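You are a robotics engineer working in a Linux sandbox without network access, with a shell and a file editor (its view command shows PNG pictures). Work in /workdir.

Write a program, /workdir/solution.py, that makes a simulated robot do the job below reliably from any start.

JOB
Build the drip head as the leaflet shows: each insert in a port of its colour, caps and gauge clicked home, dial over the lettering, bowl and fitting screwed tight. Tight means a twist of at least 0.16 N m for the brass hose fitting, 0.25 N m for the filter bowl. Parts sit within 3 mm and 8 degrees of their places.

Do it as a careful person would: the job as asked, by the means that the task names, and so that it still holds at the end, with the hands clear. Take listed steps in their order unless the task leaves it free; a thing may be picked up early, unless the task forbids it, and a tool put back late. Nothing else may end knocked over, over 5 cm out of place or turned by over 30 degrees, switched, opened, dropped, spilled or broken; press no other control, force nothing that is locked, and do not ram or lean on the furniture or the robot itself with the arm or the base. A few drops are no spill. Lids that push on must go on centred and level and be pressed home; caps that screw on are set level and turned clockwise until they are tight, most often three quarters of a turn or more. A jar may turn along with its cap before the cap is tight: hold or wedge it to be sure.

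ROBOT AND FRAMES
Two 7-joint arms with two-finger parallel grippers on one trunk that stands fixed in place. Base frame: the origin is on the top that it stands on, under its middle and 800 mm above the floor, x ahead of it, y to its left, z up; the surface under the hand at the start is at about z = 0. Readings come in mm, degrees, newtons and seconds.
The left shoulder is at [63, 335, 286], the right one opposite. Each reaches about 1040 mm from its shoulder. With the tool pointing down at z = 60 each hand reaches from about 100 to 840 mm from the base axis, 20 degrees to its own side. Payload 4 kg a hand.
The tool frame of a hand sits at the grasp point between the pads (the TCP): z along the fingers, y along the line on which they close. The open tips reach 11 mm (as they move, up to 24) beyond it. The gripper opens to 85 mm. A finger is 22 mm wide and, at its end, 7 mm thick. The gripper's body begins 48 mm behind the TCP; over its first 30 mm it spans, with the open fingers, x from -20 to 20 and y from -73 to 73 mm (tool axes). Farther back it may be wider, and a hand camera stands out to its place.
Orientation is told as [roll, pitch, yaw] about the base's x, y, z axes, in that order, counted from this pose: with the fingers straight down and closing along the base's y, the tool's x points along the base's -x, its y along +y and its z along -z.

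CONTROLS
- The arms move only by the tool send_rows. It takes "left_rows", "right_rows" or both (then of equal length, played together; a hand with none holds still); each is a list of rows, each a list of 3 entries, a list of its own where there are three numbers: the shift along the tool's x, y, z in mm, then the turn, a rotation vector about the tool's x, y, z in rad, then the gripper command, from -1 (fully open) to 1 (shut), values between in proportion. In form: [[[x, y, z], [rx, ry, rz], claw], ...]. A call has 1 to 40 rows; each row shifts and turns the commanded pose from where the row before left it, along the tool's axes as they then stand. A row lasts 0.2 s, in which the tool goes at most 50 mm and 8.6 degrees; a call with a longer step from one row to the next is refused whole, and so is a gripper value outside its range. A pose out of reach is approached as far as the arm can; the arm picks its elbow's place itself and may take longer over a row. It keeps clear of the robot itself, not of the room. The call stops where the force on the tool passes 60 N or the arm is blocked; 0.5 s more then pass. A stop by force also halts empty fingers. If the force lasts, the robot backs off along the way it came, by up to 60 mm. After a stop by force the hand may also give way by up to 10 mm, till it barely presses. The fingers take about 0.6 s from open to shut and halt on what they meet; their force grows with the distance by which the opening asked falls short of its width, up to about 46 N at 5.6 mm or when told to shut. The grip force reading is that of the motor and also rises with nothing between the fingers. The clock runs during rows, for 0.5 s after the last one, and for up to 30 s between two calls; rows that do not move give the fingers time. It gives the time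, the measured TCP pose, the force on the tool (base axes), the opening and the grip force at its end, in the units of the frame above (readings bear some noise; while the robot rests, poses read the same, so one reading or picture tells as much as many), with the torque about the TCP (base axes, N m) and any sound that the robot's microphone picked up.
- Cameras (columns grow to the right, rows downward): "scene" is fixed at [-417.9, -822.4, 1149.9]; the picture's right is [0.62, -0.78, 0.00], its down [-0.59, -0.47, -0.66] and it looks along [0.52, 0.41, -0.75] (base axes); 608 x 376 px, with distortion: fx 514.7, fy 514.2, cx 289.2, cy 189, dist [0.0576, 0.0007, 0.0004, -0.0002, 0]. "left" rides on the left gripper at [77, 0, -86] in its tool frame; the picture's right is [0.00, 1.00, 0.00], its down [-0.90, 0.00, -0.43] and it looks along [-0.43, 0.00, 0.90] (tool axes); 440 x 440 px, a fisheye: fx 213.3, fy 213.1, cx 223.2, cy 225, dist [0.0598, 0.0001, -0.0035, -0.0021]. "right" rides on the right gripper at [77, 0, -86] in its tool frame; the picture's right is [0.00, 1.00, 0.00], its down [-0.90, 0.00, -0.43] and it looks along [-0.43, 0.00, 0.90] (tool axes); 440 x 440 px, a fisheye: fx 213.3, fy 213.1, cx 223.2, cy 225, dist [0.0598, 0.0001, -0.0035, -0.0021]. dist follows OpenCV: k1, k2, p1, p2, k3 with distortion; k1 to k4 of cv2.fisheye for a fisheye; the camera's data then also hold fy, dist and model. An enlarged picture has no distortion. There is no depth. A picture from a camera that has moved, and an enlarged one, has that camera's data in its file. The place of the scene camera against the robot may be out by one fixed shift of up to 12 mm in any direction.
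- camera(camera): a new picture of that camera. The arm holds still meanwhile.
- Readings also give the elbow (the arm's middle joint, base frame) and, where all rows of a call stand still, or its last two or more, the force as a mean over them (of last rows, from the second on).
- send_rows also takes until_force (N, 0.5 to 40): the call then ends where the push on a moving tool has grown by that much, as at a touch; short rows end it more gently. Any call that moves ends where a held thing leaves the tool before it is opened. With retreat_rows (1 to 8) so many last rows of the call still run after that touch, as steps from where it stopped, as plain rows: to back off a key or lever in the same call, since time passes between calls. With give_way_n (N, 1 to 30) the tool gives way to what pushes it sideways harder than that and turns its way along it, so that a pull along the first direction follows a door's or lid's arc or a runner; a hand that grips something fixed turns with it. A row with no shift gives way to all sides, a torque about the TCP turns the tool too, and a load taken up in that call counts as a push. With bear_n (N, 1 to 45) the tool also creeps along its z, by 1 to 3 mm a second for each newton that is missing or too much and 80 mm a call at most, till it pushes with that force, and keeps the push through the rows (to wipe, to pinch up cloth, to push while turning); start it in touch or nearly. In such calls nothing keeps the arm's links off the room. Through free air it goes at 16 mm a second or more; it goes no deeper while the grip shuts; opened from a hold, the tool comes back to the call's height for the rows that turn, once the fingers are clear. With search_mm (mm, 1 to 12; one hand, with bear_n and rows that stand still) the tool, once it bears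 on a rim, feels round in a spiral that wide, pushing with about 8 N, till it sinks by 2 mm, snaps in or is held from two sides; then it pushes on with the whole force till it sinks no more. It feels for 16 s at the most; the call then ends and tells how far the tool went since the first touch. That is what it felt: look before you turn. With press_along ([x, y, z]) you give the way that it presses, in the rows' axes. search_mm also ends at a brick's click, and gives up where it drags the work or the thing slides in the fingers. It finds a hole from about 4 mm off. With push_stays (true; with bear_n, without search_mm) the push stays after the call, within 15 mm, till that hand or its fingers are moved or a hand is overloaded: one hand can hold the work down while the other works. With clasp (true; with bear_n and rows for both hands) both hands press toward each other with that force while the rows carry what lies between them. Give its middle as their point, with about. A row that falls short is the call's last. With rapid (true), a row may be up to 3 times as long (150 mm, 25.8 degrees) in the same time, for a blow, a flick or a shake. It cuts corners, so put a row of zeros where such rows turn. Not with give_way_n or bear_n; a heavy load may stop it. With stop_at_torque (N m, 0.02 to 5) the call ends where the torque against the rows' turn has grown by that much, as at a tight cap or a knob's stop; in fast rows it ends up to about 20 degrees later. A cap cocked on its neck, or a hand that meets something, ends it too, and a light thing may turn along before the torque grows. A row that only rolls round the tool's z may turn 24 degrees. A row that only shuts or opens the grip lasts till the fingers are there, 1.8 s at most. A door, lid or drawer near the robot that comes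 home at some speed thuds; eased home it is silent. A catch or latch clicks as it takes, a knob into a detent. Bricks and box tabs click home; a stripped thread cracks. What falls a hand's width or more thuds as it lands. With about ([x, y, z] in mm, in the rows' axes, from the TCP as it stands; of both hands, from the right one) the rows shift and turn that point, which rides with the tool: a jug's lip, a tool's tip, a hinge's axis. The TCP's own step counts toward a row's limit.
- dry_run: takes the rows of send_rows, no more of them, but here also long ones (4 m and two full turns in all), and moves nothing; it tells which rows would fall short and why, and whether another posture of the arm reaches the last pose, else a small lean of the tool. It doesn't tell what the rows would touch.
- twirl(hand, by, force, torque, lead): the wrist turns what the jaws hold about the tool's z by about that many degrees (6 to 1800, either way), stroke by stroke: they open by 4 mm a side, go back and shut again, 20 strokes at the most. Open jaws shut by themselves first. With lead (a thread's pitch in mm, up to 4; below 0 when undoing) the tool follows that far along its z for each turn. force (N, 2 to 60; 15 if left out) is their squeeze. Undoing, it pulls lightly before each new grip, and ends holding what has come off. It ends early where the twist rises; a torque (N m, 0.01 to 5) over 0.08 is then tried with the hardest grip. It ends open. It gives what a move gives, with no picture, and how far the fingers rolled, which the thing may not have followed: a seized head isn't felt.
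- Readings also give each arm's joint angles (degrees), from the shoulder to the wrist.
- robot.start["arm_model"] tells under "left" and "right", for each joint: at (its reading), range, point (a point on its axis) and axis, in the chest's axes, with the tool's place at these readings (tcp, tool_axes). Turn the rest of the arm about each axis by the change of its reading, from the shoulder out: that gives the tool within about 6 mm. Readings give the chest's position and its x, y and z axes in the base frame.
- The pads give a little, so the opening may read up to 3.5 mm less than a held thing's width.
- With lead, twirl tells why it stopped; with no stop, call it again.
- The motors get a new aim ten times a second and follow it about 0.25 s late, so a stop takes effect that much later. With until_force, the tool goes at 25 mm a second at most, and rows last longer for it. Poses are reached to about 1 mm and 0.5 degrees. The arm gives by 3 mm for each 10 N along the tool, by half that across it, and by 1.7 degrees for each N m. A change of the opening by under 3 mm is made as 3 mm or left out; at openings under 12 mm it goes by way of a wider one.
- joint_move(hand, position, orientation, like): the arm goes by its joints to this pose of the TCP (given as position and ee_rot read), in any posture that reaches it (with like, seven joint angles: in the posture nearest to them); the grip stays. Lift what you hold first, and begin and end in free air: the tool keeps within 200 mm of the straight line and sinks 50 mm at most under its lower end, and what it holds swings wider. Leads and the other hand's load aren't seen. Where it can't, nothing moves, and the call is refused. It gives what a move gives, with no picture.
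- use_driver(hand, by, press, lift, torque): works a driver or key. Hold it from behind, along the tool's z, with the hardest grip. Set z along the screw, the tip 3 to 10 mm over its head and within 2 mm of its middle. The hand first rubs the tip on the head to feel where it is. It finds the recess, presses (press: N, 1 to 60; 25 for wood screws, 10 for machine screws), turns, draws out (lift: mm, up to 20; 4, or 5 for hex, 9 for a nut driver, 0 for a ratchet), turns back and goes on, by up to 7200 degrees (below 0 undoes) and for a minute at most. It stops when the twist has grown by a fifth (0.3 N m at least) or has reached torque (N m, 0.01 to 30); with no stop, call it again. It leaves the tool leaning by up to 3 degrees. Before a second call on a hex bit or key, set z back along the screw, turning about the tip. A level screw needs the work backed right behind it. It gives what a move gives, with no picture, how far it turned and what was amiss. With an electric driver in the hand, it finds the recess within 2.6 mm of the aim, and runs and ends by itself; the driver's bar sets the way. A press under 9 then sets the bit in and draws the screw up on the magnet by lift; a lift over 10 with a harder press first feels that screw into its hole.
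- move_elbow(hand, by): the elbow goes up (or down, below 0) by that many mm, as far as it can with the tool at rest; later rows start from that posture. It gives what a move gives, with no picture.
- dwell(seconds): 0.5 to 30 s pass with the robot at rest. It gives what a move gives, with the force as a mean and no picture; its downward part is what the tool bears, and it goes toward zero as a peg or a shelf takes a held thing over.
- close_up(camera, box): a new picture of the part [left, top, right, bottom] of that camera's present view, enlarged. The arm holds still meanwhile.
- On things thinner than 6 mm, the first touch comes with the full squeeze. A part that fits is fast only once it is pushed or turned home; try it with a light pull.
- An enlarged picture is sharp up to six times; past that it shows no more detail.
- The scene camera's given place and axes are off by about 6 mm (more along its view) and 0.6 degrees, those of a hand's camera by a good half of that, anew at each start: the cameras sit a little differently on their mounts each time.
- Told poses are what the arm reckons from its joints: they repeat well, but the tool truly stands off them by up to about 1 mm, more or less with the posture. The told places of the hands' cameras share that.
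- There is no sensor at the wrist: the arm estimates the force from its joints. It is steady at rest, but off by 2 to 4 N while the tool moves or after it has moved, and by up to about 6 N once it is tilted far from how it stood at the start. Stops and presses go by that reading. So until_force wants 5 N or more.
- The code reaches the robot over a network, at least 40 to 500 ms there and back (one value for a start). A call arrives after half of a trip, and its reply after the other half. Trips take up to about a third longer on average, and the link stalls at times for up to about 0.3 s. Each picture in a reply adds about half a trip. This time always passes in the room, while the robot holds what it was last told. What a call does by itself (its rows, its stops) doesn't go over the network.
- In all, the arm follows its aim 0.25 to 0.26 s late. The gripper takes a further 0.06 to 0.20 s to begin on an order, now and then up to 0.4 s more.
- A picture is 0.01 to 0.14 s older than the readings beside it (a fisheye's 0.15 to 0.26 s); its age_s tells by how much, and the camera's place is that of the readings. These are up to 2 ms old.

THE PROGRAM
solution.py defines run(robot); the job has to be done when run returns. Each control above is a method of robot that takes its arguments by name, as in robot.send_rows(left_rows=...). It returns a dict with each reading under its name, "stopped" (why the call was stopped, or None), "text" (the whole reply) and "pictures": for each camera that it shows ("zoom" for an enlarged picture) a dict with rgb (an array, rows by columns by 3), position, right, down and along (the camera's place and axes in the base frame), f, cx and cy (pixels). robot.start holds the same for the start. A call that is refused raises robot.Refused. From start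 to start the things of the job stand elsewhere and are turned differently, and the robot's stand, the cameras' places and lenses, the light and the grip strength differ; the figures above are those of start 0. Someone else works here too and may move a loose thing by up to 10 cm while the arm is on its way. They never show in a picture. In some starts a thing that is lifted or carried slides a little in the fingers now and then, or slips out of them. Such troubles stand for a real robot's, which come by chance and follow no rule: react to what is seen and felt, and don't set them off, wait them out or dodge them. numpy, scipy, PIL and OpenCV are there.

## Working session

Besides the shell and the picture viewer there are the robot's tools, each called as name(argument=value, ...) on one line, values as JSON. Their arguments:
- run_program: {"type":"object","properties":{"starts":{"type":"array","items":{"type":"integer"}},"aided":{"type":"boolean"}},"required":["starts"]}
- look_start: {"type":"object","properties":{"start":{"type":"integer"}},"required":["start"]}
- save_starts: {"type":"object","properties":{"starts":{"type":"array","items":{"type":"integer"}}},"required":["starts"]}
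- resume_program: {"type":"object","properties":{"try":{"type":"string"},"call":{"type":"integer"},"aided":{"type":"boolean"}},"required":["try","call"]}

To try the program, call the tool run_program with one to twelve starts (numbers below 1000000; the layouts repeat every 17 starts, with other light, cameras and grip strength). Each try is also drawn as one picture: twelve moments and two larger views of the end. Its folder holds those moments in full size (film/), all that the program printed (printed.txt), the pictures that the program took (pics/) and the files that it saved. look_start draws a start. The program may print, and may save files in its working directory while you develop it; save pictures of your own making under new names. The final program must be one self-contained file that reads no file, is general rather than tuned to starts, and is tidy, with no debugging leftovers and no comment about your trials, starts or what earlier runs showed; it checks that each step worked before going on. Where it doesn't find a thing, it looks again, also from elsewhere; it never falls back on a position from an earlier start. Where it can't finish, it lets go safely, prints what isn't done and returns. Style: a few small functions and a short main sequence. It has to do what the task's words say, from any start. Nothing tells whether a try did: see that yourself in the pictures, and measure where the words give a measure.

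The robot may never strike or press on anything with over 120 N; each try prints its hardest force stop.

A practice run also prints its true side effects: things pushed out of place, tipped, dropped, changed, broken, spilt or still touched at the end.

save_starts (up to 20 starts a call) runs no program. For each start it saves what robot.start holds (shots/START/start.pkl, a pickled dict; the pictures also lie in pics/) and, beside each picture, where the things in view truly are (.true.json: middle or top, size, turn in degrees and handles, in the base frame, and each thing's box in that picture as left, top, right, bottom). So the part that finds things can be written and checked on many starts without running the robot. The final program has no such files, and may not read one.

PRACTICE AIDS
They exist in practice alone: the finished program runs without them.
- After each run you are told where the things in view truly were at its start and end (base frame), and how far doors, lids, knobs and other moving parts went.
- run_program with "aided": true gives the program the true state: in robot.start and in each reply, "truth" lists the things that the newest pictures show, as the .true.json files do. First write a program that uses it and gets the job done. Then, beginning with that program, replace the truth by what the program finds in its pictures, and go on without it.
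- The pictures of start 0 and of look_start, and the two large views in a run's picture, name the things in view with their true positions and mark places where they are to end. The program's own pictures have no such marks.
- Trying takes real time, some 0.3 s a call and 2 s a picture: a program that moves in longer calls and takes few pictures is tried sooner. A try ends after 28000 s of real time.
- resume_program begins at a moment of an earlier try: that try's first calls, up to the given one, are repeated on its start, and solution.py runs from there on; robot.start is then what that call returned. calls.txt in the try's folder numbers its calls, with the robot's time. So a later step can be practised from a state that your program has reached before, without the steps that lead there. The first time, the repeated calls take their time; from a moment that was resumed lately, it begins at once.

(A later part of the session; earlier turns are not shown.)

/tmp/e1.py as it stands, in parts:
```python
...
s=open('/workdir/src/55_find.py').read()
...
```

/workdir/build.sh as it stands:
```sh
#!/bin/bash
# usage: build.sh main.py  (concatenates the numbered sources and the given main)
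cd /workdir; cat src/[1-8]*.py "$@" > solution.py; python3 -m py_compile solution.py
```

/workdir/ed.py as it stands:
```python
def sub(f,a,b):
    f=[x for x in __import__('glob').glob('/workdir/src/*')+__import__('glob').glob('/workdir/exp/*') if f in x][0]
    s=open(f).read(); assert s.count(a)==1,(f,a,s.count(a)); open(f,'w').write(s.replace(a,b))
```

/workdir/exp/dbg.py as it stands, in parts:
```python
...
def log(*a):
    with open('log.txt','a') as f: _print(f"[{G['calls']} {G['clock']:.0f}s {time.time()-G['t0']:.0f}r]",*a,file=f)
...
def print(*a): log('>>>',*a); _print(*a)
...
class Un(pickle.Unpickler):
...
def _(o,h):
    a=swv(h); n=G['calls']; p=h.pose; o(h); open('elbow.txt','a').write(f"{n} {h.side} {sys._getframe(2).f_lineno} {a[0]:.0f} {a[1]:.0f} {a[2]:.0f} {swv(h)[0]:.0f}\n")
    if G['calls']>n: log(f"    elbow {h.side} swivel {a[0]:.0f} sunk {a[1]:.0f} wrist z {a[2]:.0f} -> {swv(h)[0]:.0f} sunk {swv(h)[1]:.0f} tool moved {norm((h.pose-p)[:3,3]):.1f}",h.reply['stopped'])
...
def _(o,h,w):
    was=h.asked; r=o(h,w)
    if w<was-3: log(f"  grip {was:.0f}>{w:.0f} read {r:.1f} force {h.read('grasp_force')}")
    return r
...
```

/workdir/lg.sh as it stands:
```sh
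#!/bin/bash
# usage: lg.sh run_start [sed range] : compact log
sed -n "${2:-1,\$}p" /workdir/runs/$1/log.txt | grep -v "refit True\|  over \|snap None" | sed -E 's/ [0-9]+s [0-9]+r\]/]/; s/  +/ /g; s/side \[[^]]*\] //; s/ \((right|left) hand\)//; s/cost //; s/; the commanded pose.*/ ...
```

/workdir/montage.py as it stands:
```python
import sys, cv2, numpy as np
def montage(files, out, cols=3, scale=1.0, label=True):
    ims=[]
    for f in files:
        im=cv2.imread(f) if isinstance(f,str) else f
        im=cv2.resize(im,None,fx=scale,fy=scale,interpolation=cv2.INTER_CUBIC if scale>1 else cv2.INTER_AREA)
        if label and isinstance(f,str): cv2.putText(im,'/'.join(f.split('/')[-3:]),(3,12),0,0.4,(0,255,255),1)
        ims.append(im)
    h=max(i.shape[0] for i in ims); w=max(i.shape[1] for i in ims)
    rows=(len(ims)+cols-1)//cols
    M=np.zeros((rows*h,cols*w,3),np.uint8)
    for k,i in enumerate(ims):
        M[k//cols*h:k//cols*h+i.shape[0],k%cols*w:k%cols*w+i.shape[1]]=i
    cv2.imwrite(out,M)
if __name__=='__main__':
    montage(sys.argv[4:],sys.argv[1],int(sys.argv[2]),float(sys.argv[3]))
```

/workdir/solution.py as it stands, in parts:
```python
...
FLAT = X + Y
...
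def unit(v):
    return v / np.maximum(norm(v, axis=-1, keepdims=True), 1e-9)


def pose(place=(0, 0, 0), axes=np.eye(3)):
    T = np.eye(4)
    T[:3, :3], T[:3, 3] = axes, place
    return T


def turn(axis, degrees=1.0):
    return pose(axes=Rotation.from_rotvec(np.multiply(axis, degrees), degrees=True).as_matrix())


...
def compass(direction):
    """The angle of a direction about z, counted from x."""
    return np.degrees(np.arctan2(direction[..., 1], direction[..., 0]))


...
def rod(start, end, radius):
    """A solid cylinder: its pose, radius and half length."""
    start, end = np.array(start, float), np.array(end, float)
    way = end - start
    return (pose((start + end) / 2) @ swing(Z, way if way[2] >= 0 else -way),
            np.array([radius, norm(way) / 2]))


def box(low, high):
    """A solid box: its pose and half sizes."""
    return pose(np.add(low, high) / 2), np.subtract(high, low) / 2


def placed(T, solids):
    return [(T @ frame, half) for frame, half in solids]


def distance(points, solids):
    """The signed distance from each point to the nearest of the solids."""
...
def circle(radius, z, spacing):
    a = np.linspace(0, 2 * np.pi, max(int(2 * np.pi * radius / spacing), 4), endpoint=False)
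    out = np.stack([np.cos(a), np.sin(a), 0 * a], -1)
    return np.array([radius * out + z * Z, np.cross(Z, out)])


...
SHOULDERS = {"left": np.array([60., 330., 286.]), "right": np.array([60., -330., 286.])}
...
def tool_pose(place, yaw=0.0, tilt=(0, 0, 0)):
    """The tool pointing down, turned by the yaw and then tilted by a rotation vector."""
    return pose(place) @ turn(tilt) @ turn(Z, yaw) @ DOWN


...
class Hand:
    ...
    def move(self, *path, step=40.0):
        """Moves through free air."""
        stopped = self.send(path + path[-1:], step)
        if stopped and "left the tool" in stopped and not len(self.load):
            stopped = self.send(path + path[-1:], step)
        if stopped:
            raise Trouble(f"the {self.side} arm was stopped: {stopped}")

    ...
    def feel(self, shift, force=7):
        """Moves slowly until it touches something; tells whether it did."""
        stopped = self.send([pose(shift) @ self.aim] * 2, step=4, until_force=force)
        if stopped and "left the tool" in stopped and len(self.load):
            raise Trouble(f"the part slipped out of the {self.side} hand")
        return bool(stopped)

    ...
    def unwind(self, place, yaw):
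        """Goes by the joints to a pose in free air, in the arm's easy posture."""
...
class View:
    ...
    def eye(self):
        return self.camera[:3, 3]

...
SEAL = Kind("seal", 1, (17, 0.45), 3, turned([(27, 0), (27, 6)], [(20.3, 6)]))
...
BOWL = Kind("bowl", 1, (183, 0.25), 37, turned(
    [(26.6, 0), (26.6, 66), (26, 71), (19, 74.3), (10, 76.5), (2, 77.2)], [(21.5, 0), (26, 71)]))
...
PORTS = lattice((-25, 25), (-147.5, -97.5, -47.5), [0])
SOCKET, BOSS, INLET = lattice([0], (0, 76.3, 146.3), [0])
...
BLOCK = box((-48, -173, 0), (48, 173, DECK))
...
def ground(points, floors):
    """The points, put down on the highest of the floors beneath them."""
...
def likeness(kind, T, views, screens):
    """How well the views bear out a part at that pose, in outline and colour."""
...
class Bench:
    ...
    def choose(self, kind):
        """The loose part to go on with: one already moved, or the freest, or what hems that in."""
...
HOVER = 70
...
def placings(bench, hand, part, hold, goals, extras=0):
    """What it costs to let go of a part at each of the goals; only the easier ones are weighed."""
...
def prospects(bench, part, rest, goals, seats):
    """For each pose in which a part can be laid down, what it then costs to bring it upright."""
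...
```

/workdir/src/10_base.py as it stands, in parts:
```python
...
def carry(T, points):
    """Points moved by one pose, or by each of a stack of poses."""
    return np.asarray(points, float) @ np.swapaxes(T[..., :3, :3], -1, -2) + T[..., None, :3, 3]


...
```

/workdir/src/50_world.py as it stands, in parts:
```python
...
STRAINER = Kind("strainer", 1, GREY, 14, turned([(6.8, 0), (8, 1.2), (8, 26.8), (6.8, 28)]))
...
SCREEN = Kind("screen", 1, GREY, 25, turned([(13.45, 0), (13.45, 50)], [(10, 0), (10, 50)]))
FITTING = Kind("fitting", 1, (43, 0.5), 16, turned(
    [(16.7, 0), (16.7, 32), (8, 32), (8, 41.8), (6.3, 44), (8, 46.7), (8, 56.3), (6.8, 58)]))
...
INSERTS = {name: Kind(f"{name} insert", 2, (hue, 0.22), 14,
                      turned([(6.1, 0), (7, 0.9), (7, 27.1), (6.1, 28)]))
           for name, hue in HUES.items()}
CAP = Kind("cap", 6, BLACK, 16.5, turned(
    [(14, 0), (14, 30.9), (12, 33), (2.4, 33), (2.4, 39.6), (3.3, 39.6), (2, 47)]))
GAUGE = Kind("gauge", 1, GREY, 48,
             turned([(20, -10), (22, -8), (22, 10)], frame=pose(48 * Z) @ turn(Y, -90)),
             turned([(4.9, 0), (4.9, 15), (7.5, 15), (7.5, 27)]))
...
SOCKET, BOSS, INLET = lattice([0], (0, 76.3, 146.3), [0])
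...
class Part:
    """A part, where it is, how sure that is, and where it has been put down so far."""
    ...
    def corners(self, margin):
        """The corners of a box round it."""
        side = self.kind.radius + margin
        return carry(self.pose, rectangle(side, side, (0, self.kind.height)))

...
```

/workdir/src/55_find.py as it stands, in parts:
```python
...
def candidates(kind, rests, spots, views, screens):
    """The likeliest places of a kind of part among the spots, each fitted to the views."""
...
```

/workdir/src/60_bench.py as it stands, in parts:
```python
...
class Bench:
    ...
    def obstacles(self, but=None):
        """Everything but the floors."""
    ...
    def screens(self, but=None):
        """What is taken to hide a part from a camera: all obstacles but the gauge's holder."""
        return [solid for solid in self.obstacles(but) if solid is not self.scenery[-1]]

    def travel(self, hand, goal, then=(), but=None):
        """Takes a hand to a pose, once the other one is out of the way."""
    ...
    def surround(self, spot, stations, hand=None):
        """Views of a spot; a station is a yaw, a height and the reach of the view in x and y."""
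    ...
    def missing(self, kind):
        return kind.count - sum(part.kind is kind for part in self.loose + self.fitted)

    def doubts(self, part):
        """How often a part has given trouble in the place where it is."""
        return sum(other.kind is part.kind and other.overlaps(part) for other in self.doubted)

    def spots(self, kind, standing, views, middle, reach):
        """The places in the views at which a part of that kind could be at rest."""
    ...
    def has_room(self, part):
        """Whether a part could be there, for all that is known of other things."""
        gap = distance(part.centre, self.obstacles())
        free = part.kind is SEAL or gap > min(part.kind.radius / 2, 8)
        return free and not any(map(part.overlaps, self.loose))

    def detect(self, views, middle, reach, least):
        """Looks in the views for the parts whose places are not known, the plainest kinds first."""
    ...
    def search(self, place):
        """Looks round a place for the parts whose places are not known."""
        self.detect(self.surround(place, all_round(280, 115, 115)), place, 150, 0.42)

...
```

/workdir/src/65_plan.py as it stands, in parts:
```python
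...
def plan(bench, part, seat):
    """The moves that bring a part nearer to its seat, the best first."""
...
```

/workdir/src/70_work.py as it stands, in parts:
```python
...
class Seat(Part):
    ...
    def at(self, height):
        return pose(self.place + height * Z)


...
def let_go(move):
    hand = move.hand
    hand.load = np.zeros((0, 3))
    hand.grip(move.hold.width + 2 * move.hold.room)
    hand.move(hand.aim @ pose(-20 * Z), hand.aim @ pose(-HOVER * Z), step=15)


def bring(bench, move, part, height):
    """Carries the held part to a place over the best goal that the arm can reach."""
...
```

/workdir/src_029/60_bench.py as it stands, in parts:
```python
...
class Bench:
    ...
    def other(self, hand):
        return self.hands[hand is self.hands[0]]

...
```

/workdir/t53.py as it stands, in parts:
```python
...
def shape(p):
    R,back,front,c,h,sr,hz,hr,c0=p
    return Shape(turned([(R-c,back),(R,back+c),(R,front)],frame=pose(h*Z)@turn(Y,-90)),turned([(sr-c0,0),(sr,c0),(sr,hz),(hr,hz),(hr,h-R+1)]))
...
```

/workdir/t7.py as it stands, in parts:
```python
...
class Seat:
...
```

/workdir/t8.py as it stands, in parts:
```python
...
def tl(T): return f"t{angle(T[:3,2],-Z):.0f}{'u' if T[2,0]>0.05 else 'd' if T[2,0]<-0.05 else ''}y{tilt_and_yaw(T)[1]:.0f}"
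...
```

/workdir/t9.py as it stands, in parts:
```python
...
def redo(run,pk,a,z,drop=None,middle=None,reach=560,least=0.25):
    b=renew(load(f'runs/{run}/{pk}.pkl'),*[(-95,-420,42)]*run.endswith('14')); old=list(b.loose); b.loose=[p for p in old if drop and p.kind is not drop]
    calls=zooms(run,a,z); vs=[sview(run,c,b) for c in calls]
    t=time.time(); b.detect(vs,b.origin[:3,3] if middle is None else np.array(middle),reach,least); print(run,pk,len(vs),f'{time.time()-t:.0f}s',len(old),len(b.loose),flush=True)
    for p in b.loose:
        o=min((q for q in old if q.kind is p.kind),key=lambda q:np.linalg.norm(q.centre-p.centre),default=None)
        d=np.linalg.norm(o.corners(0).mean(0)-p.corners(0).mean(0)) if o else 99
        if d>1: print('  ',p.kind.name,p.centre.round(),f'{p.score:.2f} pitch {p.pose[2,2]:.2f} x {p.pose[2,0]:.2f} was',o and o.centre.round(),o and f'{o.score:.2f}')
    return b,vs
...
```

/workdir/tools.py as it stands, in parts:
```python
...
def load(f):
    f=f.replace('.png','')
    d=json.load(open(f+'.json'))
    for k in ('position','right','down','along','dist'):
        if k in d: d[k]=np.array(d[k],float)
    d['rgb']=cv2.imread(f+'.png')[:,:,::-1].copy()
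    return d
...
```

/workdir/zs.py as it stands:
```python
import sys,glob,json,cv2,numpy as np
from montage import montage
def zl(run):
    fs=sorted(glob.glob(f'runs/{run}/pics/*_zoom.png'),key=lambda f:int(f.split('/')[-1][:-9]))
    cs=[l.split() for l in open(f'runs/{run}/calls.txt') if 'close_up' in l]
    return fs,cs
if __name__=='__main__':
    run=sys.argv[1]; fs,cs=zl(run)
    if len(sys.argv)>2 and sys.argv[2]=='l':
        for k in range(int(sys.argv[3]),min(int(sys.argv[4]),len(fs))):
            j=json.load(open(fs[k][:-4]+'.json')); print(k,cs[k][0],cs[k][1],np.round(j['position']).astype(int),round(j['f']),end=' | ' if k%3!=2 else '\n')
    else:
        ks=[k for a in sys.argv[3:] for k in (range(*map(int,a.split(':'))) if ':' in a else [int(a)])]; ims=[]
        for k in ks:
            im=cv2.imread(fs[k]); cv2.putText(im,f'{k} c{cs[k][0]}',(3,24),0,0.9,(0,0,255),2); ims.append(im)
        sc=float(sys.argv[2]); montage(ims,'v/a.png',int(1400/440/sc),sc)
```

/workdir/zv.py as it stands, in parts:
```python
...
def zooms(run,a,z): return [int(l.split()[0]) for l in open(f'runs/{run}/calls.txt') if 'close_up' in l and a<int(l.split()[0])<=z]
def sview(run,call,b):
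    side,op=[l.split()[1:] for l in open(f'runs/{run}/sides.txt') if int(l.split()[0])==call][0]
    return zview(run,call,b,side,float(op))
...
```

```bash
cd /workdir; a=$(grep -an "^\[3249" runs/052_start108/log.txt | head -1| cut -d: -f1); b=$(grep -an "DONE 17 " runs/052_start108/log.txt | cut -d: -f1); ./lg.sh 052_start108 "$a,$b" 150 | grep -av "MOVED\|elbow\|outlet\|seated\|gauge\|unwind"; echo; a=$(grep -an "DONE 11 " runs/052_start108/log.txt | cut -d: -f1); b=$(grep -an "DONE 14 " runs/052_start108/log.txt | cut -d: -f1); ./lg.sh 052_start108 "$a,$b" 130 | grep -a "cap \[\|>>>\|found\|MISS\|feel True"; grep -a "sprayer" runs/052_start108/log.txt | cut -c1-150; cat sh.py; python3 sh.py 052_start108 154 158 159 160 161
```

```text
[3249] found cap [332.3 271.4 14. ] _ 0.41 err [62.5 671.4 -59. ] tilt 0
[3249] >>> Trying again: neither hand gets at the cap.
[3288] STILL MISSING cap near [332.3 271.4 14. ] [([234.0, -723.0, 14.0], 90)]
[3525] found cap [229. -726.7 13.9] _ 0.36 err [0.7 0.3 -0. ] tilt 90
[3528] cap [229. -726.7 13.9] lay right 30.6 (#0, dry 0) t20dy-79 > t20dy171 w47.0 r7
[3529] inspect True n1 0.57 moved 0.9 err [0.5 0.9 -0.1] tilt 90 #278
[3531] feel False went 44.4/45 F [0.6 3.6 1.4]
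[3532] grip 61>41 read 40.8 force 9.8
[3534] >>> Trying again: the fingers did not close on the cap.
[3572] STILL MISSING cap near [228.7 -726.1 13.9] [([243.0, -722.0, 14.0], 90)]
[3804] found cap [237.5 -726.7 13.9] _ 0.35 err [-0. -0.4 -0.1] tilt 90
[3809] cap [237.5 -726.7 13.9] lay right 34.3 (#0, dry 2) t30dy-75 > t30dy171 w47.0 r7
[3810] inspect True n1 0.61 moved 1.4 err [-0.2 0.4 -0.2] tilt 90 #286
[3814] feel False went 46.1/45 F [-1.6 2.9 1.5]
[3815] grip 85>41 read 40.8 force 0.7
[3817] >>> Trying again: the fingers did not close on the cap.
[3855] STILL MISSING cap near [237.2 -725.9 13.9] [([251.0, -722.0, 14.0], 90)]
[4089] found cap [-172.8 4.6 24.5] _ 0.40 err [-435.3 410.5 -46.2] tilt 0
[4089] >>> Trying again: neither hand gets at the cap.
[4127] STILL MISSING cap near [-172.8 4.6 24.5] [([251.0, -722.0, 14.0], 90)]
[4360] found cap [246.2 -725.6 13.9] _ 0.35 err [0.7 0.6 -0.1] tilt 90
[4364] cap [246.2 -725.6 13.9] lay right 37.9 (#0, dry 0) t30dy-77 > t30dy171 w47.0 r7
[4367] inspect False n1 0.59 moved 1.1 err [0.4 0.6 -0.1] tilt 90 #301
[4370] cap [245.7 -725.5 13.9] lay right 37.5 (#0, dry 0) t30dy-78 > t30dy171 w47.0 r7
[4371] inspect True n2 0.63 moved 0.1 err [0.3 0.7 -0.1] tilt 90 #302
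[4375] feel False went 44.4/45 F [-2.4 2.6 2.9]
[4376] grip 61>41 read 49.7 force 47.7
[4385] >>> Trying again: the cap is no longer held as it was.
[4431] found cap [113.7 -586.2 13.9] _ 0.58 err [-0.5 0.8 -0.1] tilt 90
[4434] cap [113.7 -586.2 13.9] lay right 10.7 (#0, dry 0) t10dy92 > t10dy-150 w28 r7
[4435] inspect True n1 0.75 moved 0.5 err [-0.6 0.9 -0.1] tilt 90 #310
[4439] feel False went 45.8/45 F [-0.3 0.1 0.3]
[4440] grip 42>22 read 27.3 force 31.9
[4443] ! None stopped in row 6: the held thing left the tool
[4443] bring [] of 59 dry 0 
[4443] >>> Trying again: the right arm was stopped: stopped in row 6: the held thing left the tool
[4484] found cap [101.5 -496. 14. ] _ 0.56 err [-0.2 0.1 -0.1] tilt 90
[4488] cap [101.5 -496. 14. ] seat right 5.6 (#0, dry 0) t61uy-71 > t30dy-147 w28 r7
[4489] inspect True n1 0.61 moved 0.4 err [0. -0. -0.1] tilt 90 #318
[4493] feel False went 46.0/45 F [0.6 -1.6 0.9]
[4494] grip 42>22 read 27.5 force 38.1
[4501] held 0.53 slid [0.8 0.1 0.1] rot [-0.1 1.1 -0. ] op 27.5 err [-0.5 -0.4 -0.3] tilt 3 #319
[4505] feel True went 31.2/36 F [0.7 1.9 4. ]
[4516] press rightt0y-132 83.5:3 83.3:15 82.1:29 [-2.9 1.4 29.2] err [0.1 0.4 -0.5] tilt 0
[4516] DONE 17 cap

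[727] cap [186. -749.7 14. ] stand right 9.4 (#0, dry 0) t30dy32 > t60uy-135 w28 r7
[739] cap [185.2 -749.5 13.9] seat right 7.3 (#0, dry 0) t50uy-155 > t40dy48 w28 r7
[746] >>> Trying again: the right arm was stopped: stopped in row 5: the held thing left the tool
[789] found cap [230.9 -724.5 14. ] _ 0.51 err [-0.4 0.6 -0. ] tilt 90
[796] cap [338.4 -643.5 27. ] seat right 5.4 (#0, dry 3) t52uy95 > t40dy48 w28 r7
[811] feel True went 4.6/36 F [-1.5 0. -0.4]
[816] feel True went 30.9/36 F [0.3 1. 1.3]
[832] cap [205.4 -385.7 29.5] seat right 3.2 (#0, dry 0) t20dy165 > t20dy93 w28 r7
[847] feel True went 22.9/36 F [-0.7 -1.5 -1.3]
[852] feel True went 18.3/36 F [-1.6 -0.9 0.8]
[856] feel True went 18.6/36 F [0.7 1.7 1. ]
[862] feel True went 31.0/36 F [1.5 -0.2 1.6]
[877] cap [294. -914.8 14. ] lay right 11.6 (#0, dry 0) t1y90 > t0y-105 w28 r7
[884] >>> Trying again: the cap is not where it was seen.
[924] STILL MISSING cap near [294. -914.8 14. ] [([270.0, -694.0, 27.0], 88)]
[928] cap [367. -752. 14.] lay right 12.3 (#0, dry 0) t10dy-74 > t10dy180 w28 r7
[941] feel True went 12.9/38 F [-0.5 -0.1 -0.7]
[941] >>> Trying again: something lies where the cap was to be put down.
[946] feel True went 30.8/57 F [1.5 0.4 1.7]
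[984] cap [366.2 -752.4 13.1] lay right 19.2 (#3, dry 6) t31uy106 > t30uy180 w28 r7
[998] feel True went 30.4/38 F [-0.2 0. -0.2]
[1004] cap [259. -614.8 27. ] stand right 25.6 (#0, dry 0) t30dy180 > t60uy30 w28 r7
[1018] cap [258.7 -607.4 26.9] stand right 25.7 (#0, dry 0) t30dy-179 > t60uy30 w28 r7
[1033] feel True went 29.7/38 F [1.9 1.1 3.8]
[1038] cap [109.7 -660.7 16.5] seat right 2.1 (#0, dry 0) t10dy45 > t10dy123 w28 r7
[1051] feel True went 30.6/36 F [1.2 -1.5 0.4]
[30 51s 38r] sprayer 4 (array([-29.7,   5.5,  95. ]), np.float64(21.000000000000004)) #1 #2
import sys,glob
from montage import montage
d=glob.glob(f'/workdir/runs/{sys.argv[1]}*')[0]
fs=[f'{d}/d{int(n):03d}.jpg' for n in sys.argv[2:]]
montage(fs,'/workdir/v/a.png',min(3,len(fs)) if len(fs)!=4 else 2,1.0,False)
```

View /workdir/v/a.png

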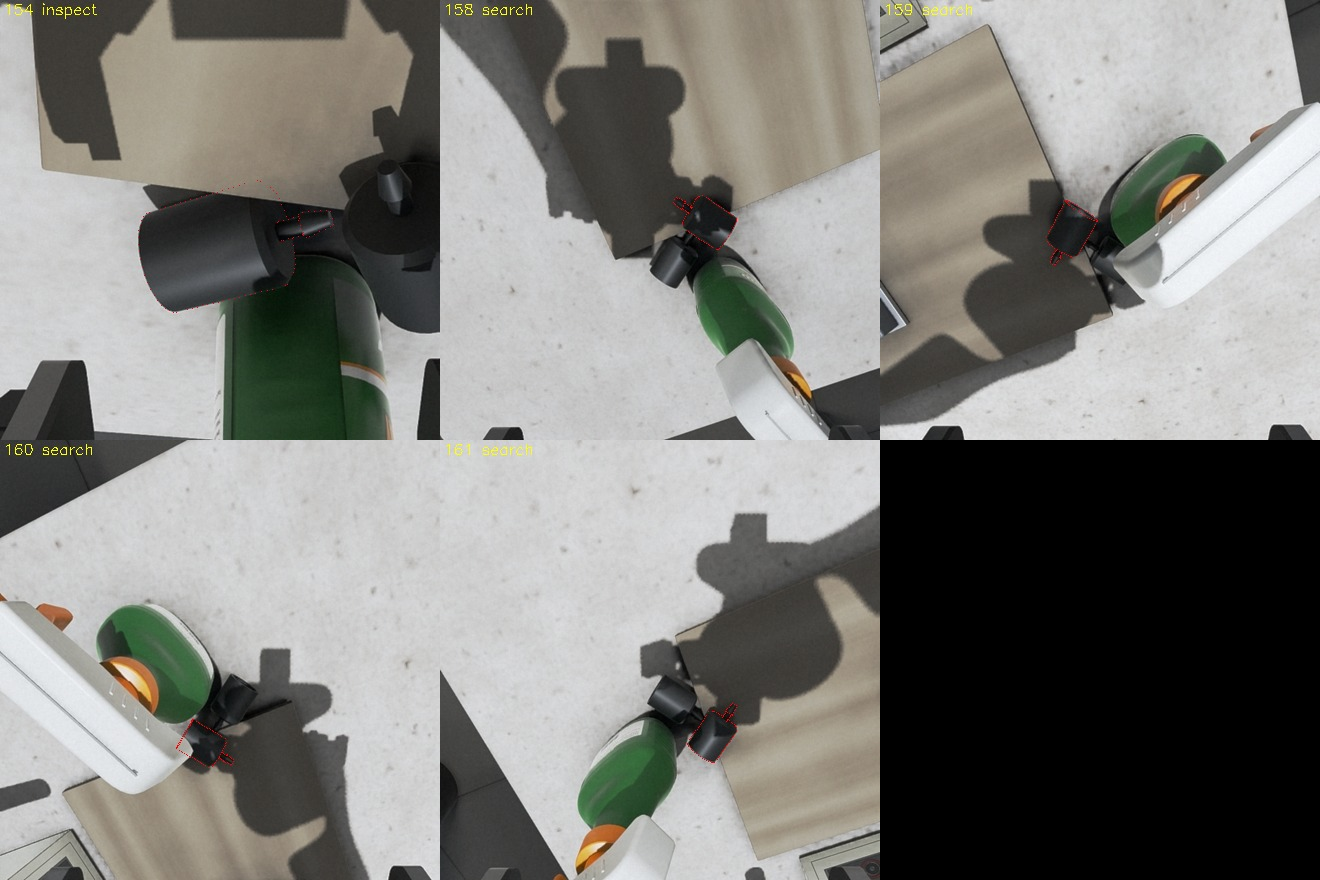

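```bash
cd /workdir; cat rp.py zv.py | cut -c1-220; ls runs/052_start109/pics | head -5
```

```text
from zv import *
from zs import zl
np.set_printoptions(suppress=True,precision=1,linewidth=200)
SY=[145,245,-55,145,145,45,-55,345,45,345,-55,295,45,145,195,45,-55]
class R: pass
def bench_of(s):
    r=R(); r.start=pickle.load(open(f'shots/{s}/start.pkl','rb')); return Bench(r)
def pic(run,k):
    f=zl(run)[0][k][:-4]; p=json.load(open(f+'.json')); p['rgb']=cv2.imread(f+'.png')[:,:,::-1].copy(); return p
def vw(run,k,h,opening=85):
    p=pic(run,k); h.pose=camera_pose(p)@inv(h.camera); h.reply=dict(h.reply); h.reply[h.side+'_opening']=opening; return View(p,h)
def early(run,verbose=True):
    s=int(run.split('start')[1]); b=bench_of(s); L,Rr=b.hands; true=np.array([298.5,SY[s%17]-304.5,0])
    vs=[vw(run,k,Rr) for k in range(6)]; M=find_manifold(vs); b.lay_out(M)
    out=[f'{s} first {(M[:3,3]-true)[:2]} {rotvec(M)[2]:.1f}']
    fits=[]
    for h,ks in ((Rr,range(10,16)),(L,range(16,22))):
        T=fit_mount(h,[vw(run,k,h) for k in ks],M); fits.append(T)
        out.append(f'{h.side} {(T[:3,3]-true)[:2]} {rotvec(T)[2]:.2f} mount {h.mount[:3,3]} {rotvec(h.mount).round(2)}')
    if verbose: print(' | '.join(out),flush=True)
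    b.lay_out(fits[0]); return b
def survey(run,b):
    ys=b.origin[1,3]+np.arange(-450,451,100); n=(ys<=0).sum()*2
    return [vw(run,22+k,b.hands[int(k<n)]) for k in range(20)]
if __name__=='__main__':
    for s in sys.argv[1:]: early(f'042_start{s}')
from t8 import *
import json
def zview(run,call,b,side=None,opening=85):
    f=sorted(glob.glob(f'runs/{run}/pics/*_zoom.png'),key=lambda f:int(f.split('/')[-1][:-9]))[zooms(run,0,9999).index(call)][:-4]; pic=json.load(open(f+'.json')); pic['rgb']=cv2.imread(f+'.png')[:,:,::-1].copy()
    vs=[]
    for h in b.hands:
        if side in (None,h.side):
            h.pose=camera_pose(pic)@np.linalg.inv(h.camera); h.reply=dict(h.reply); h.reply[h.side+'_opening']=opening
            vs.append(View(pic,h))
    return max(vs,key=lambda v:match(MANIFOLD,b.manifold,v))
def zooms(run,a,z): return [int(l.split()[0]) for l in open(f'runs/{run}/calls.txt') if 'close_up' in l and a<int(l.split()[0])<=z]
def sview(run,call,b):
    side,op=[l.split()[1:] for l in open(f'runs/{run}/sides.txt') if int(l.split()[0])==call][0]
    return zview(run,call,b,side,float(op))
def wire(view,solids,col=(0,0,255),im=None):
    im=np.round(view.tone**2-4)[:,:,::-1].astype(np.uint8).copy() if im is None else im
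    for F,h in solids:
        if len(h)==3:
            c=lattice(*[(-a,a) for a in h]); L=[(c[i],c[j]) for i in range(8) for j in range(i) if (c[i]!=c[j]).sum()==1]
        else:
            r=circle(h[0],0,h[0]/3)[0]; L=[(r[i]+s*h[1]*Z,r[i-1]+s*h[1]*Z) for i in range(len(r)) for s in (-1,1)]
        for a,c in L:
            P=carry(F,[a,c])
            if (view.rays(P-view.camera[:3,3])[:,2]>20).all():
                u=view.pixels(P).round().astype(int); cv2.line(im,tuple(map(int,u[0])),tuple(map(int,u[1])),col,1)
    return im
def grid(ims,n=3):
    ims=ims+[0*ims[0]]*(-len(ims)%n); cv2.imwrite('v/a.png',np.vstack([np.hstack(ims[i:i+n]) for i in range(0,len(ims),n)]))
000_left.json
000_left.png
000_right.json
000_right.png
000_scene.json
```

```bash
cd /workdir; cat > t61.py <<'E'
from zv import *
np.set_printoptions(suppress=True,precision=0,linewidth=200)
for run in sys.argv[1:]:
    b=load(f'runs/{run}/state00.pkl'); c=Un(open(f'runs/{run}/state00.pkl','rb')).load()[0]
    vs=[sview(run,k,b) for k in zooms(run,0,c)[-20:]]
    real=list(b.loose)
    for kind in [*INSERTS.values(),CAP,STRAINER,SCREEN,GAUGE,FITTING]:
        found=[]
        for lying,rests in enumerate(kind.rests()):
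            found+=list(candidates(kind,rests,b.spots(kind,not lying,vs,b.origin[:3,3],560),vs,b.screens()))
        found=sorted([p for p in found if p.score>0.25 and b.has_room(p)],key=lambda p:-p.score)
        print(run[-3:],kind.name,[f'{p.score:.2f}' for p in real if p.kind is kind],[f"{p.score:.2f}{'|' if p.stands else '_'}{carry(inv(b.manifold),[p.centre])[0]}" for p in found[:4]],flush=True)
E
(python3 t61.py 052_start109 > o0.txt 2>&1 & python3 t61.py 052_start108 > o1.txt 2>&1; wait); cat o0.txt o1.txt | tr -d "'" | sed 's/  */ /g'
```

```text
109 red insert [0.80, 0.69] [0.63_[-25. -97. 67.]]
109 green insert [0.76, 0.71] []
109 blue insert [0.79, 0.72] [0.47_[ 24. -150. 72.]]
109 cap [0.75, 0.69, 0.67, 0.65, 0.63, 0.59] [0.35_[ -47. -364. 14.], 0.33|[ 37. 512. 17.], 0.33_[-29. 136. 63.], 0.32_[-288. 432. 14.]]
109 strainer [0.75] [0.54_[-236. -36. -0.], 0.49_[ 141. -354. 8.], 0.45_[-31. 32. 57.], 0.45_[ -39. -361. 8.]]
109 screen [0.64] [0.48_[-239. -24. 6.], 0.37_[-54. 415. 13.], 0.33_[-325. -300. 13.], 0.32_[-31. -11. 62.]]
109 gauge [0.78] [0.32_[-281. 431. 10.], 0.29_[-278. 431. 22.], 0.26_[-290. 365. 10.]]
109 fitting [0.74] []
108 red insert [0.85, 0.77] [0.34_[-112. -278. 7.]]
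108 green insert [0.81, 0.68] []
108 blue insert [0.80, 0.73] [0.56_[-24. -44. 74.]]
108 cap [0.72, 0.69, 0.66, 0.56, 0.52, 0.36] [0.36_[-237. 386. 5.], 0.32_[ -38. -358. 14.], 0.32_[ -18. -338. 27.], 0.31_[ 39. 337. 27.]]
108 strainer [0.44] [0.55_[ -24. -340. 40.], 0.54_[ -50. -365. -1.], 0.48_[ 139. -354. 8.], 0.48_[ -1. 256. 21.]]
108 screen [0.70] [0.47_[-237. 376. 6.], 0.45_[-32. 202. 18.], 0.43_[ 33. -557. 13.], 0.39_[-73. 12. 47.]]
108 gauge [0.70] [0.31_[-37. 205. 35.], 0.31_[-30. 548. 10.], 0.31_[ -52. -325. 28.], 0.28_[ 13. -323. 35.]]
108 fitting [0.69] []
```

```bash
cd /workdir; cp -r src src_051; grep -n -A12 "^def press_gauge" src/70_work.py; cat ed.py; python3 - <<'E'
from ed import sub
sub('65_','''def prospects(bench, part, rest, goals, seats):''','''def prospects(bench, part, rest, goals, seats):''')
sub('65_','''        then = placings(bench, hand, part, hold, seats).min() if part.kind is GAUGE else 0
''','''        then = placings(bench, hand, part, hold, seats, ABOUT).min() if part.kind is GAUGE else 0
''')
sub('65_','''HEADINGS = range(0, 360, 15)
''','''HEADINGS = range(0, 360, 15)
# A lying gauge may be stood in its socket back to front; then it costs a move to turn it about.
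ABOUT = np.array([0, 5])
''')
sub('65_','''    seats = place @ (turns[:1] if kind is GAUGE else turns)
    if kind is seat.kind:
        yield "seat", seats, 0
''','''    seats = place @ (turns[::len(turns) // 2] if kind is GAUGE else turns)
    if kind is seat.kind:
        yield "seat", seats, 0 if kind is not GAUGE else (0, np.inf) if part.stands else ABOUT
''')
sub('70_','''    goal = inv(bench.manifold) @ bring(bench, move, part, lookout)
''','''    goal = inv(bench.manifold) @ bring(bench, move, part, lookout)
    seat.pose = seat.at(seat.rest) @ turn(Z, compass(goal[:3, 0]))
''')
# parking
sub('30_','''    def solids(self):
        """The arm as''','''    def escape(self, yaw, solids):
        """Gets the hand up high: straight up as far as it goes, and from free air by the joints."""
        self.feel((370 - self.aim[2, 3]) * Z, 12)
        tip, foot = self.pose[:3, 3], SHOULDERS[self.side] * FLAT
        if tip[2] < 300 and distance(tip * FLAT + (tip[2] - 50) * Z, solids) > 30:
            out = np.maximum(tip * FLAT - foot, (200, -np.inf, 0))
            self.unwind((foot + 400 * unit(out) + 370 * Z).tolist(), yaw)

    def solids(self):
        """The arm as''')
sub('60_','''        there = (norm(hand.aim[:3, 3] - place) < 30
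                 or hand.travel(tool_pose(place, yaw), self.obstacles() + self.floors))
        if not there:
            hand.feel((370 - hand.aim[2, 3]) * Z, 12)
''','''        solids = self.obstacles() + self.floors
        there = norm(hand.aim[:3, 3] - place) < 30 or hand.travel(tool_pose(place, yaw), solids)
        if not there:
            hand.escape(yaw, solids)
''')
sub('30_','distance(tip * FLAT + (tip[2] - 50) * Z, solids)','distance(tip - 50 * Z, solids)')
# false finds
sub('60_','''        """Whether a part could be there, for all that is known of other things."""
        gap = distance(part.centre, self.obstacles())
''','''        """Whether a part could be there; the ports and the mast are easily taken for parts."""
        ports = placed(self.manifold, [rod(port, port + 90 * Z, 10) for port in PORTS])
        gap = distance(part.centre, self.obstacles() + self.floors + ports + [UNDER_MAST])
''')
sub('60_','''

def all_round(''','''UNDER_MAST = box((-300, -70, -50), (70, 70, 100))


def all_round(''')
sub('60_','''        """Finds all loose parts anew; the second time farther out, and then also from close by."""''',
'''        """Looks for parts all over; the second time farther out, and then also from close by."""''')
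sub('60_','''        self.surveys += 1
        self.loose = []
''','''        self.loose = [part for part in self.loose if part.score > 0.55 and self.surveys % 3]
        self.surveys += 1
''')
sub('60_','''        """The loose part to go on with: one already moved, or the freest, or what hems that in."""
''','''        """The loose part to go on with: one already moved, or else the freest.

        What hems that one in, or lies about on the manifold, is cleared away first.
        """
''')
sub('60_','''        return (close + [part])[0]
''','''        strays = [other for other in self.loose if self.doubts(other) < 3
                  and distance(other.centre * FLAT + Z, placed(self.manifold, [BLOCK])) < 0]
        return (close + strays + [part])[0]
''')
sub('70_','''    if seen.score < 0.4 or stayed and likeness(kind, seen.pose, views[-1:], screens) < 0.3:
        hand.failures.append(hover @ pose(HOVER * Z))
''','''    faint = seen.score < 0.4 or stayed and likeness(kind, seen.pose, views[-1:], screens) < 0.3
    if faint or distance(seen.centre, screens) < 0 and kind is not SEAL:
        part.score = 0
        hand.failures.append(hover @ pose(HOVER * Z))
''')
sub('70_','''        part.pose = hand.pose @ move.grasp
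        let_go(move)
    return back
''','''        part.pose, part.score = hand.pose @ move.grasp, part.score * back
        let_go(move)
    return back
''')
sub('70_','''        if not back:
            bench.loose.remove(part)
            if bench.missing(part.kind):
                bench.search(part.centre)
''','''        if not back:
            bench.search(part)
''')
sub('60_','''    def search(self, place):
        """Looks round a place for the parts whose places are not known."""
        self.detect(self.surround(place, all_round(280, 115, 115)), place, 150, 0.42)
''','''    def search(self, part):
        """Looks for a part round its last place. One that was seen well is not given up at once."""
        self.loose.remove(part)
        if self.missing(part.kind):
            views = self.surround(part.centre, all_round(280, 115, 115))
            self.detect(views, part.centre, 150, 0.42)
        part.score *= 0.85
        if self.missing(part.kind) and part.score > 0.44 and self.doubts(part) < 6:
            self.loose.append(part)
''')
sub('80_','''    for _ in range(20):
''','''    for _ in range(30):
''')
sub('80_','''            print(f"Trying again: {trouble}.")
            troubled = True
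''','''            print(f"Trouble with the {kind.name}: {trouble}.")
            troubled = True
            if max(hand.reply["clock"] for hand in bench.hands) > PATIENCE:
                break
''')
sub('80_','''the job

def fit(''','''the job

PATIENCE = 6000  # seconds, after which nothing is tried again


def fit(''')
E
sed -i 's/def _(o,b,place):\n    o(b,place); ms/XX/' exp/dbg.py; grep -n "o(b,place); ms" exp/dbg.py; ./build.sh; awk 'length>100' solution.py; sed -n 1,14p src/60_bench.py
```

```text
323:def press_gauge(bench, seat):
324-    """Presses the gauge home, provided that its dial faces the lettering."""
325-    views = bench.examine(seat.place)
326-    seen = fit_resting(GAUGE, bench.manifold @ seat.pose, views, bench.screens(seat), 2)
327-    if angle(seen.pose[:3, 0], bench.manifold[:3, 0]) > 4:
328-        bench.fitted.remove(seat)
329-        bench.loose.append(seen)
330-    else:
331-        press(bench, seat, GAUGE.height, 0)
332-
333-
334-def hold_down(bench, hand, seat):
335-    """Has a hand bear on the manifold between its farthest ports, leaning away from the seat."""
def sub(f,a,b):
    f=[x for x in __import__('glob').glob('/workdir/src/*')+__import__('glob').glob('/workdir/exp/*') if f in x][0]
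    s=open(f).read(); assert s.count(a)==1,(f,a,s.count(a)); open(f,'w').write(s.replace(a,b))
178:    o(b,place); ms=[k for k in KINDS if b.missing(k)]


# ---------------------------------------------------------------- what the robot knows

ALL_ROUND = (135, 45, -45, -135)
UNEXPLORED = [box((100, -900, -100), (900, 900, 240)), box((450, -900, 0), (900, 900, 300))]
UNDER_MAST = box((-300, -70, -50), (70, 70, 100))


def all_round(height, x, y):
    return [(yaw, height, x, y) for yaw in ALL_ROUND]


class Bench:
```

```bash
cd /workdir; python3 - <<'E'
from ed import sub
sub('70_','''        part.pose, part.score = hand.pose @ move.grasp, part.score * back
''','''        part.pose = hand.pose @ move.grasp
''')
sub('70_','''    hand.load = Part(part.kind, move.grasp).corners(0)
''','''    hand.load, part.score = Part(part.kind, move.grasp).corners(0), 0
''')
sub('60_','(70, 70, 100))','(30, 70, 100))')
sub('dbg','''def _(o,b,place):
    o(b,place); ms''','''def _(o,b,part):
    place=part.centre; o(b,part); part in b.loose and log('  kept',part.score); ms''')
E
cat > t60.py <<'E'
from t8 import *
np.set_printoptions(suppress=True,precision=1)
def chain(b,p,seat,n=5):
    out=[]
    for k in range(n):
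        t=time.time(); ms=plan(b,p,seat)
        if not ms: out.append('NONE'); break
        m=ms[0]; out.append(f'{m.purpose} {m.hand.side[0]} {m.cost:.0f} w{m.hold.width:.0f} {tl(p.pose@m.hold.tool)}>{tl(m.goals[0]@m.hold.tool)}')
        p.pose=m.goals[0]
        if m.purpose=='seat':
            if p.kind is not GAUGE or p.pose[0,0]>0: break
            p.stops=[]
        else: p.stops.append(p.centre)
    else: out.append('LOOP')
    return ' | '.join(out)
if __name__=='__main__':
  for f in sys.argv[1:]:
    b=load(f'runs/{f}/state17.pkl'); p=[q for q in b.loose if q.kind is GAUGE][0]
    for h in b.hands: h.failures=[]
    p.pose=b.origin@pose((-10,235,13))@GAUGE.lying(10)@turn(Z,180)
    if p.pose[2,0]>0: p.pose=p.pose@turn(Z,180)
    print(f,round(b.origin[1,3]+304.5),chain(b,p,Seat(GAUGE,SOCKET)),flush=True)
E
(python3 t60.py 052_start108 > o0.txt 2>&1 & python3 t60.py 052_start109 > o1.txt 2>&1; wait); cat o0.txt o1.txt
```

```text
052_start108 -55 lay r 20 w44 t10dy-155>t10dy-60 | seat r 10 w44 t60uy105>t30dy-177 | seat r 5 w44 t0y3>t0y-177
052_start109 345 lay r 15 w44 t0y-125>t0y-75 | seat l 4 w44 t50uy60>t40dy-0
```

```bash
cd /workdir; cat > t62.py <<'E'
from zv import *
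np.set_printoptions(suppress=True,precision=0,linewidth=200)
run='052_start109'
b=load(f'runs/{run}/state00.pkl'); c=Un(open(f'runs/{run}/state00.pkl','rb')).load()[0]
vs=[sview(run,k,b) for k in zooms(run,0,c)[-20:]]
real=list(b.loose); b.loose=[]; print([p.kind.name for p in real if not b.has_room(p)]); b.loose=real
for k in (INSERTS['red'],INSERTS['blue']): k.count=3
b.detect(vs,b.origin[:3,3],560,0.25); print([(p.kind.name,p.centre,p.score) for p in b.loose[18:]])
for k in (INSERTS['red'],INSERTS['blue']): k.count=2
b.loose=b.loose[:18]; p=b.choose(CAP); print(p.kind.name)
b.surround=lambda *a: []; b.search(p); print(p in b.loose,p.score)
q=[p for p in b.loose if p.kind is STRAINER][0]; q.pose=b.manifold@pose((-31,32,49))@STRAINER.lying(0); print(b.choose(CAP).kind.name)
h=b.hands[1]; h.feel=lambda *a: print('feel',a); h.unwind=lambda *a: print('unwind',a); h.aim=h.pose=tool_pose((117,-41,230)); h.escape(90,b.obstacles()+b.floors); print(h.reply['clock'])
E
cat > fuzz.py <<'E'
from t60 import *
rng=np.random.default_rng(int(sys.argv[1])); runs=sorted(glob.glob('runs/049_*')+glob.glob('runs/052_*')); end=time.time()+float(sys.argv[2])*60
while time.time()<end:
    run=rng.choice(runs); step=int(rng.choice([1,2,3,3,4,4,5,5,7,10,13,17,18,18])); f=f'{run}/state{step-1:02d}.pkl'
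    b=load(f); col=Un(open(f,'rb')).load()[2]
    kind,place=([(SEAL,BOSS),(STRAINER,INLET),(FITTING,INLET),(SCREEN,BOSS),(BOWL,BOSS)]+[(INSERTS[c],p) for c,p in zip(col,PORTS)]+[(CAP,p) for p in PORTS]+[(GAUGE,SOCKET)])[step-1]
    ps=[q for q in b.loose if q.kind is kind]
    if not ps: continue
    p=ps[0]; src=p.centre; dst=carry(b.manifold,[place])[0]
    for h in b.hands: h.failures=[]
    for _ in range(200):
        t=rng.random(); s=ground(((1-t)*src+t*dst+rng.normal(0,55,3))[None],b.floors)[0]
        T=pose(s)@(np.eye(4) if kind is SEAL else kind.lying(rng.uniform(0,360))@turn(Z,180*rng.integers(2)))
        pts=np.vstack([carry(T@F,circle(r,z,3)[0]) for F,prof,_ in kind.shape.pieces for r,z in prof+[(prof[0][0],prof[0][1]+5)]])
        if distance(pts,b.obstacles(p)+b.floors).min()>-0.3 and distance(Part(kind,T).centre,b.obstacles(p))>2: break
    p.pose=T; p.stops=[]; t=time.time()
    try: r=chain(b,p,Seat(kind,place))
    except Exception as e: r='ERROR '+repr(e)
    print(run[5:],step,kind.name,round(b.origin[1,3]+304.5),s.round(),f'h{compass(T[:3,2]):.0f} x{T[2,0]:.0f}',f'{time.time()-t:.0f}s',r,flush=True)
    if r.endswith(('NONE','LOOP')): pickle.dump((f,kind.name,place,T),open(f'fz/{sys.argv[1]}_{int(time.time())}.pkl','wb'))
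E
mkdir -p fz; python3 t62.py; ./build.sh; cp solution.py solution_053.py; awk 'length>100' solution.py; grep -c "truth" solution.py
(nohup nice -n 19 python3 fuzz.py 1 85 > fz1.txt 2>&1 &); (nohup sh -c 'sleep 600; free -m; ps -eo pcpu,rss,comm --sort=-pcpu | head -8' > load.txt 2>&1 &); sleep 25; cat fz1.txt
```

```text
[]
[]
cap
True 0.6333541777521232
strainer
feel (array([  0.,   0., 140.]), 12)
unwind ([287.624805396157, -1.082156202553108, 370.0], 90)
198.3
0
049_start65 5 bowl 195 [316. -89.  49.] h152 x1 13s lay r 13 w53 t20uy152>t20uy-15 | stand r 12 w53 t40uy-15>t50dy-105 | stand l 16 w53 t20dy-120>t20dy105 | stand r 19 w53 t10uy0>t10uy15 | seat r 1 w53 t0y-165>t0y-149
```

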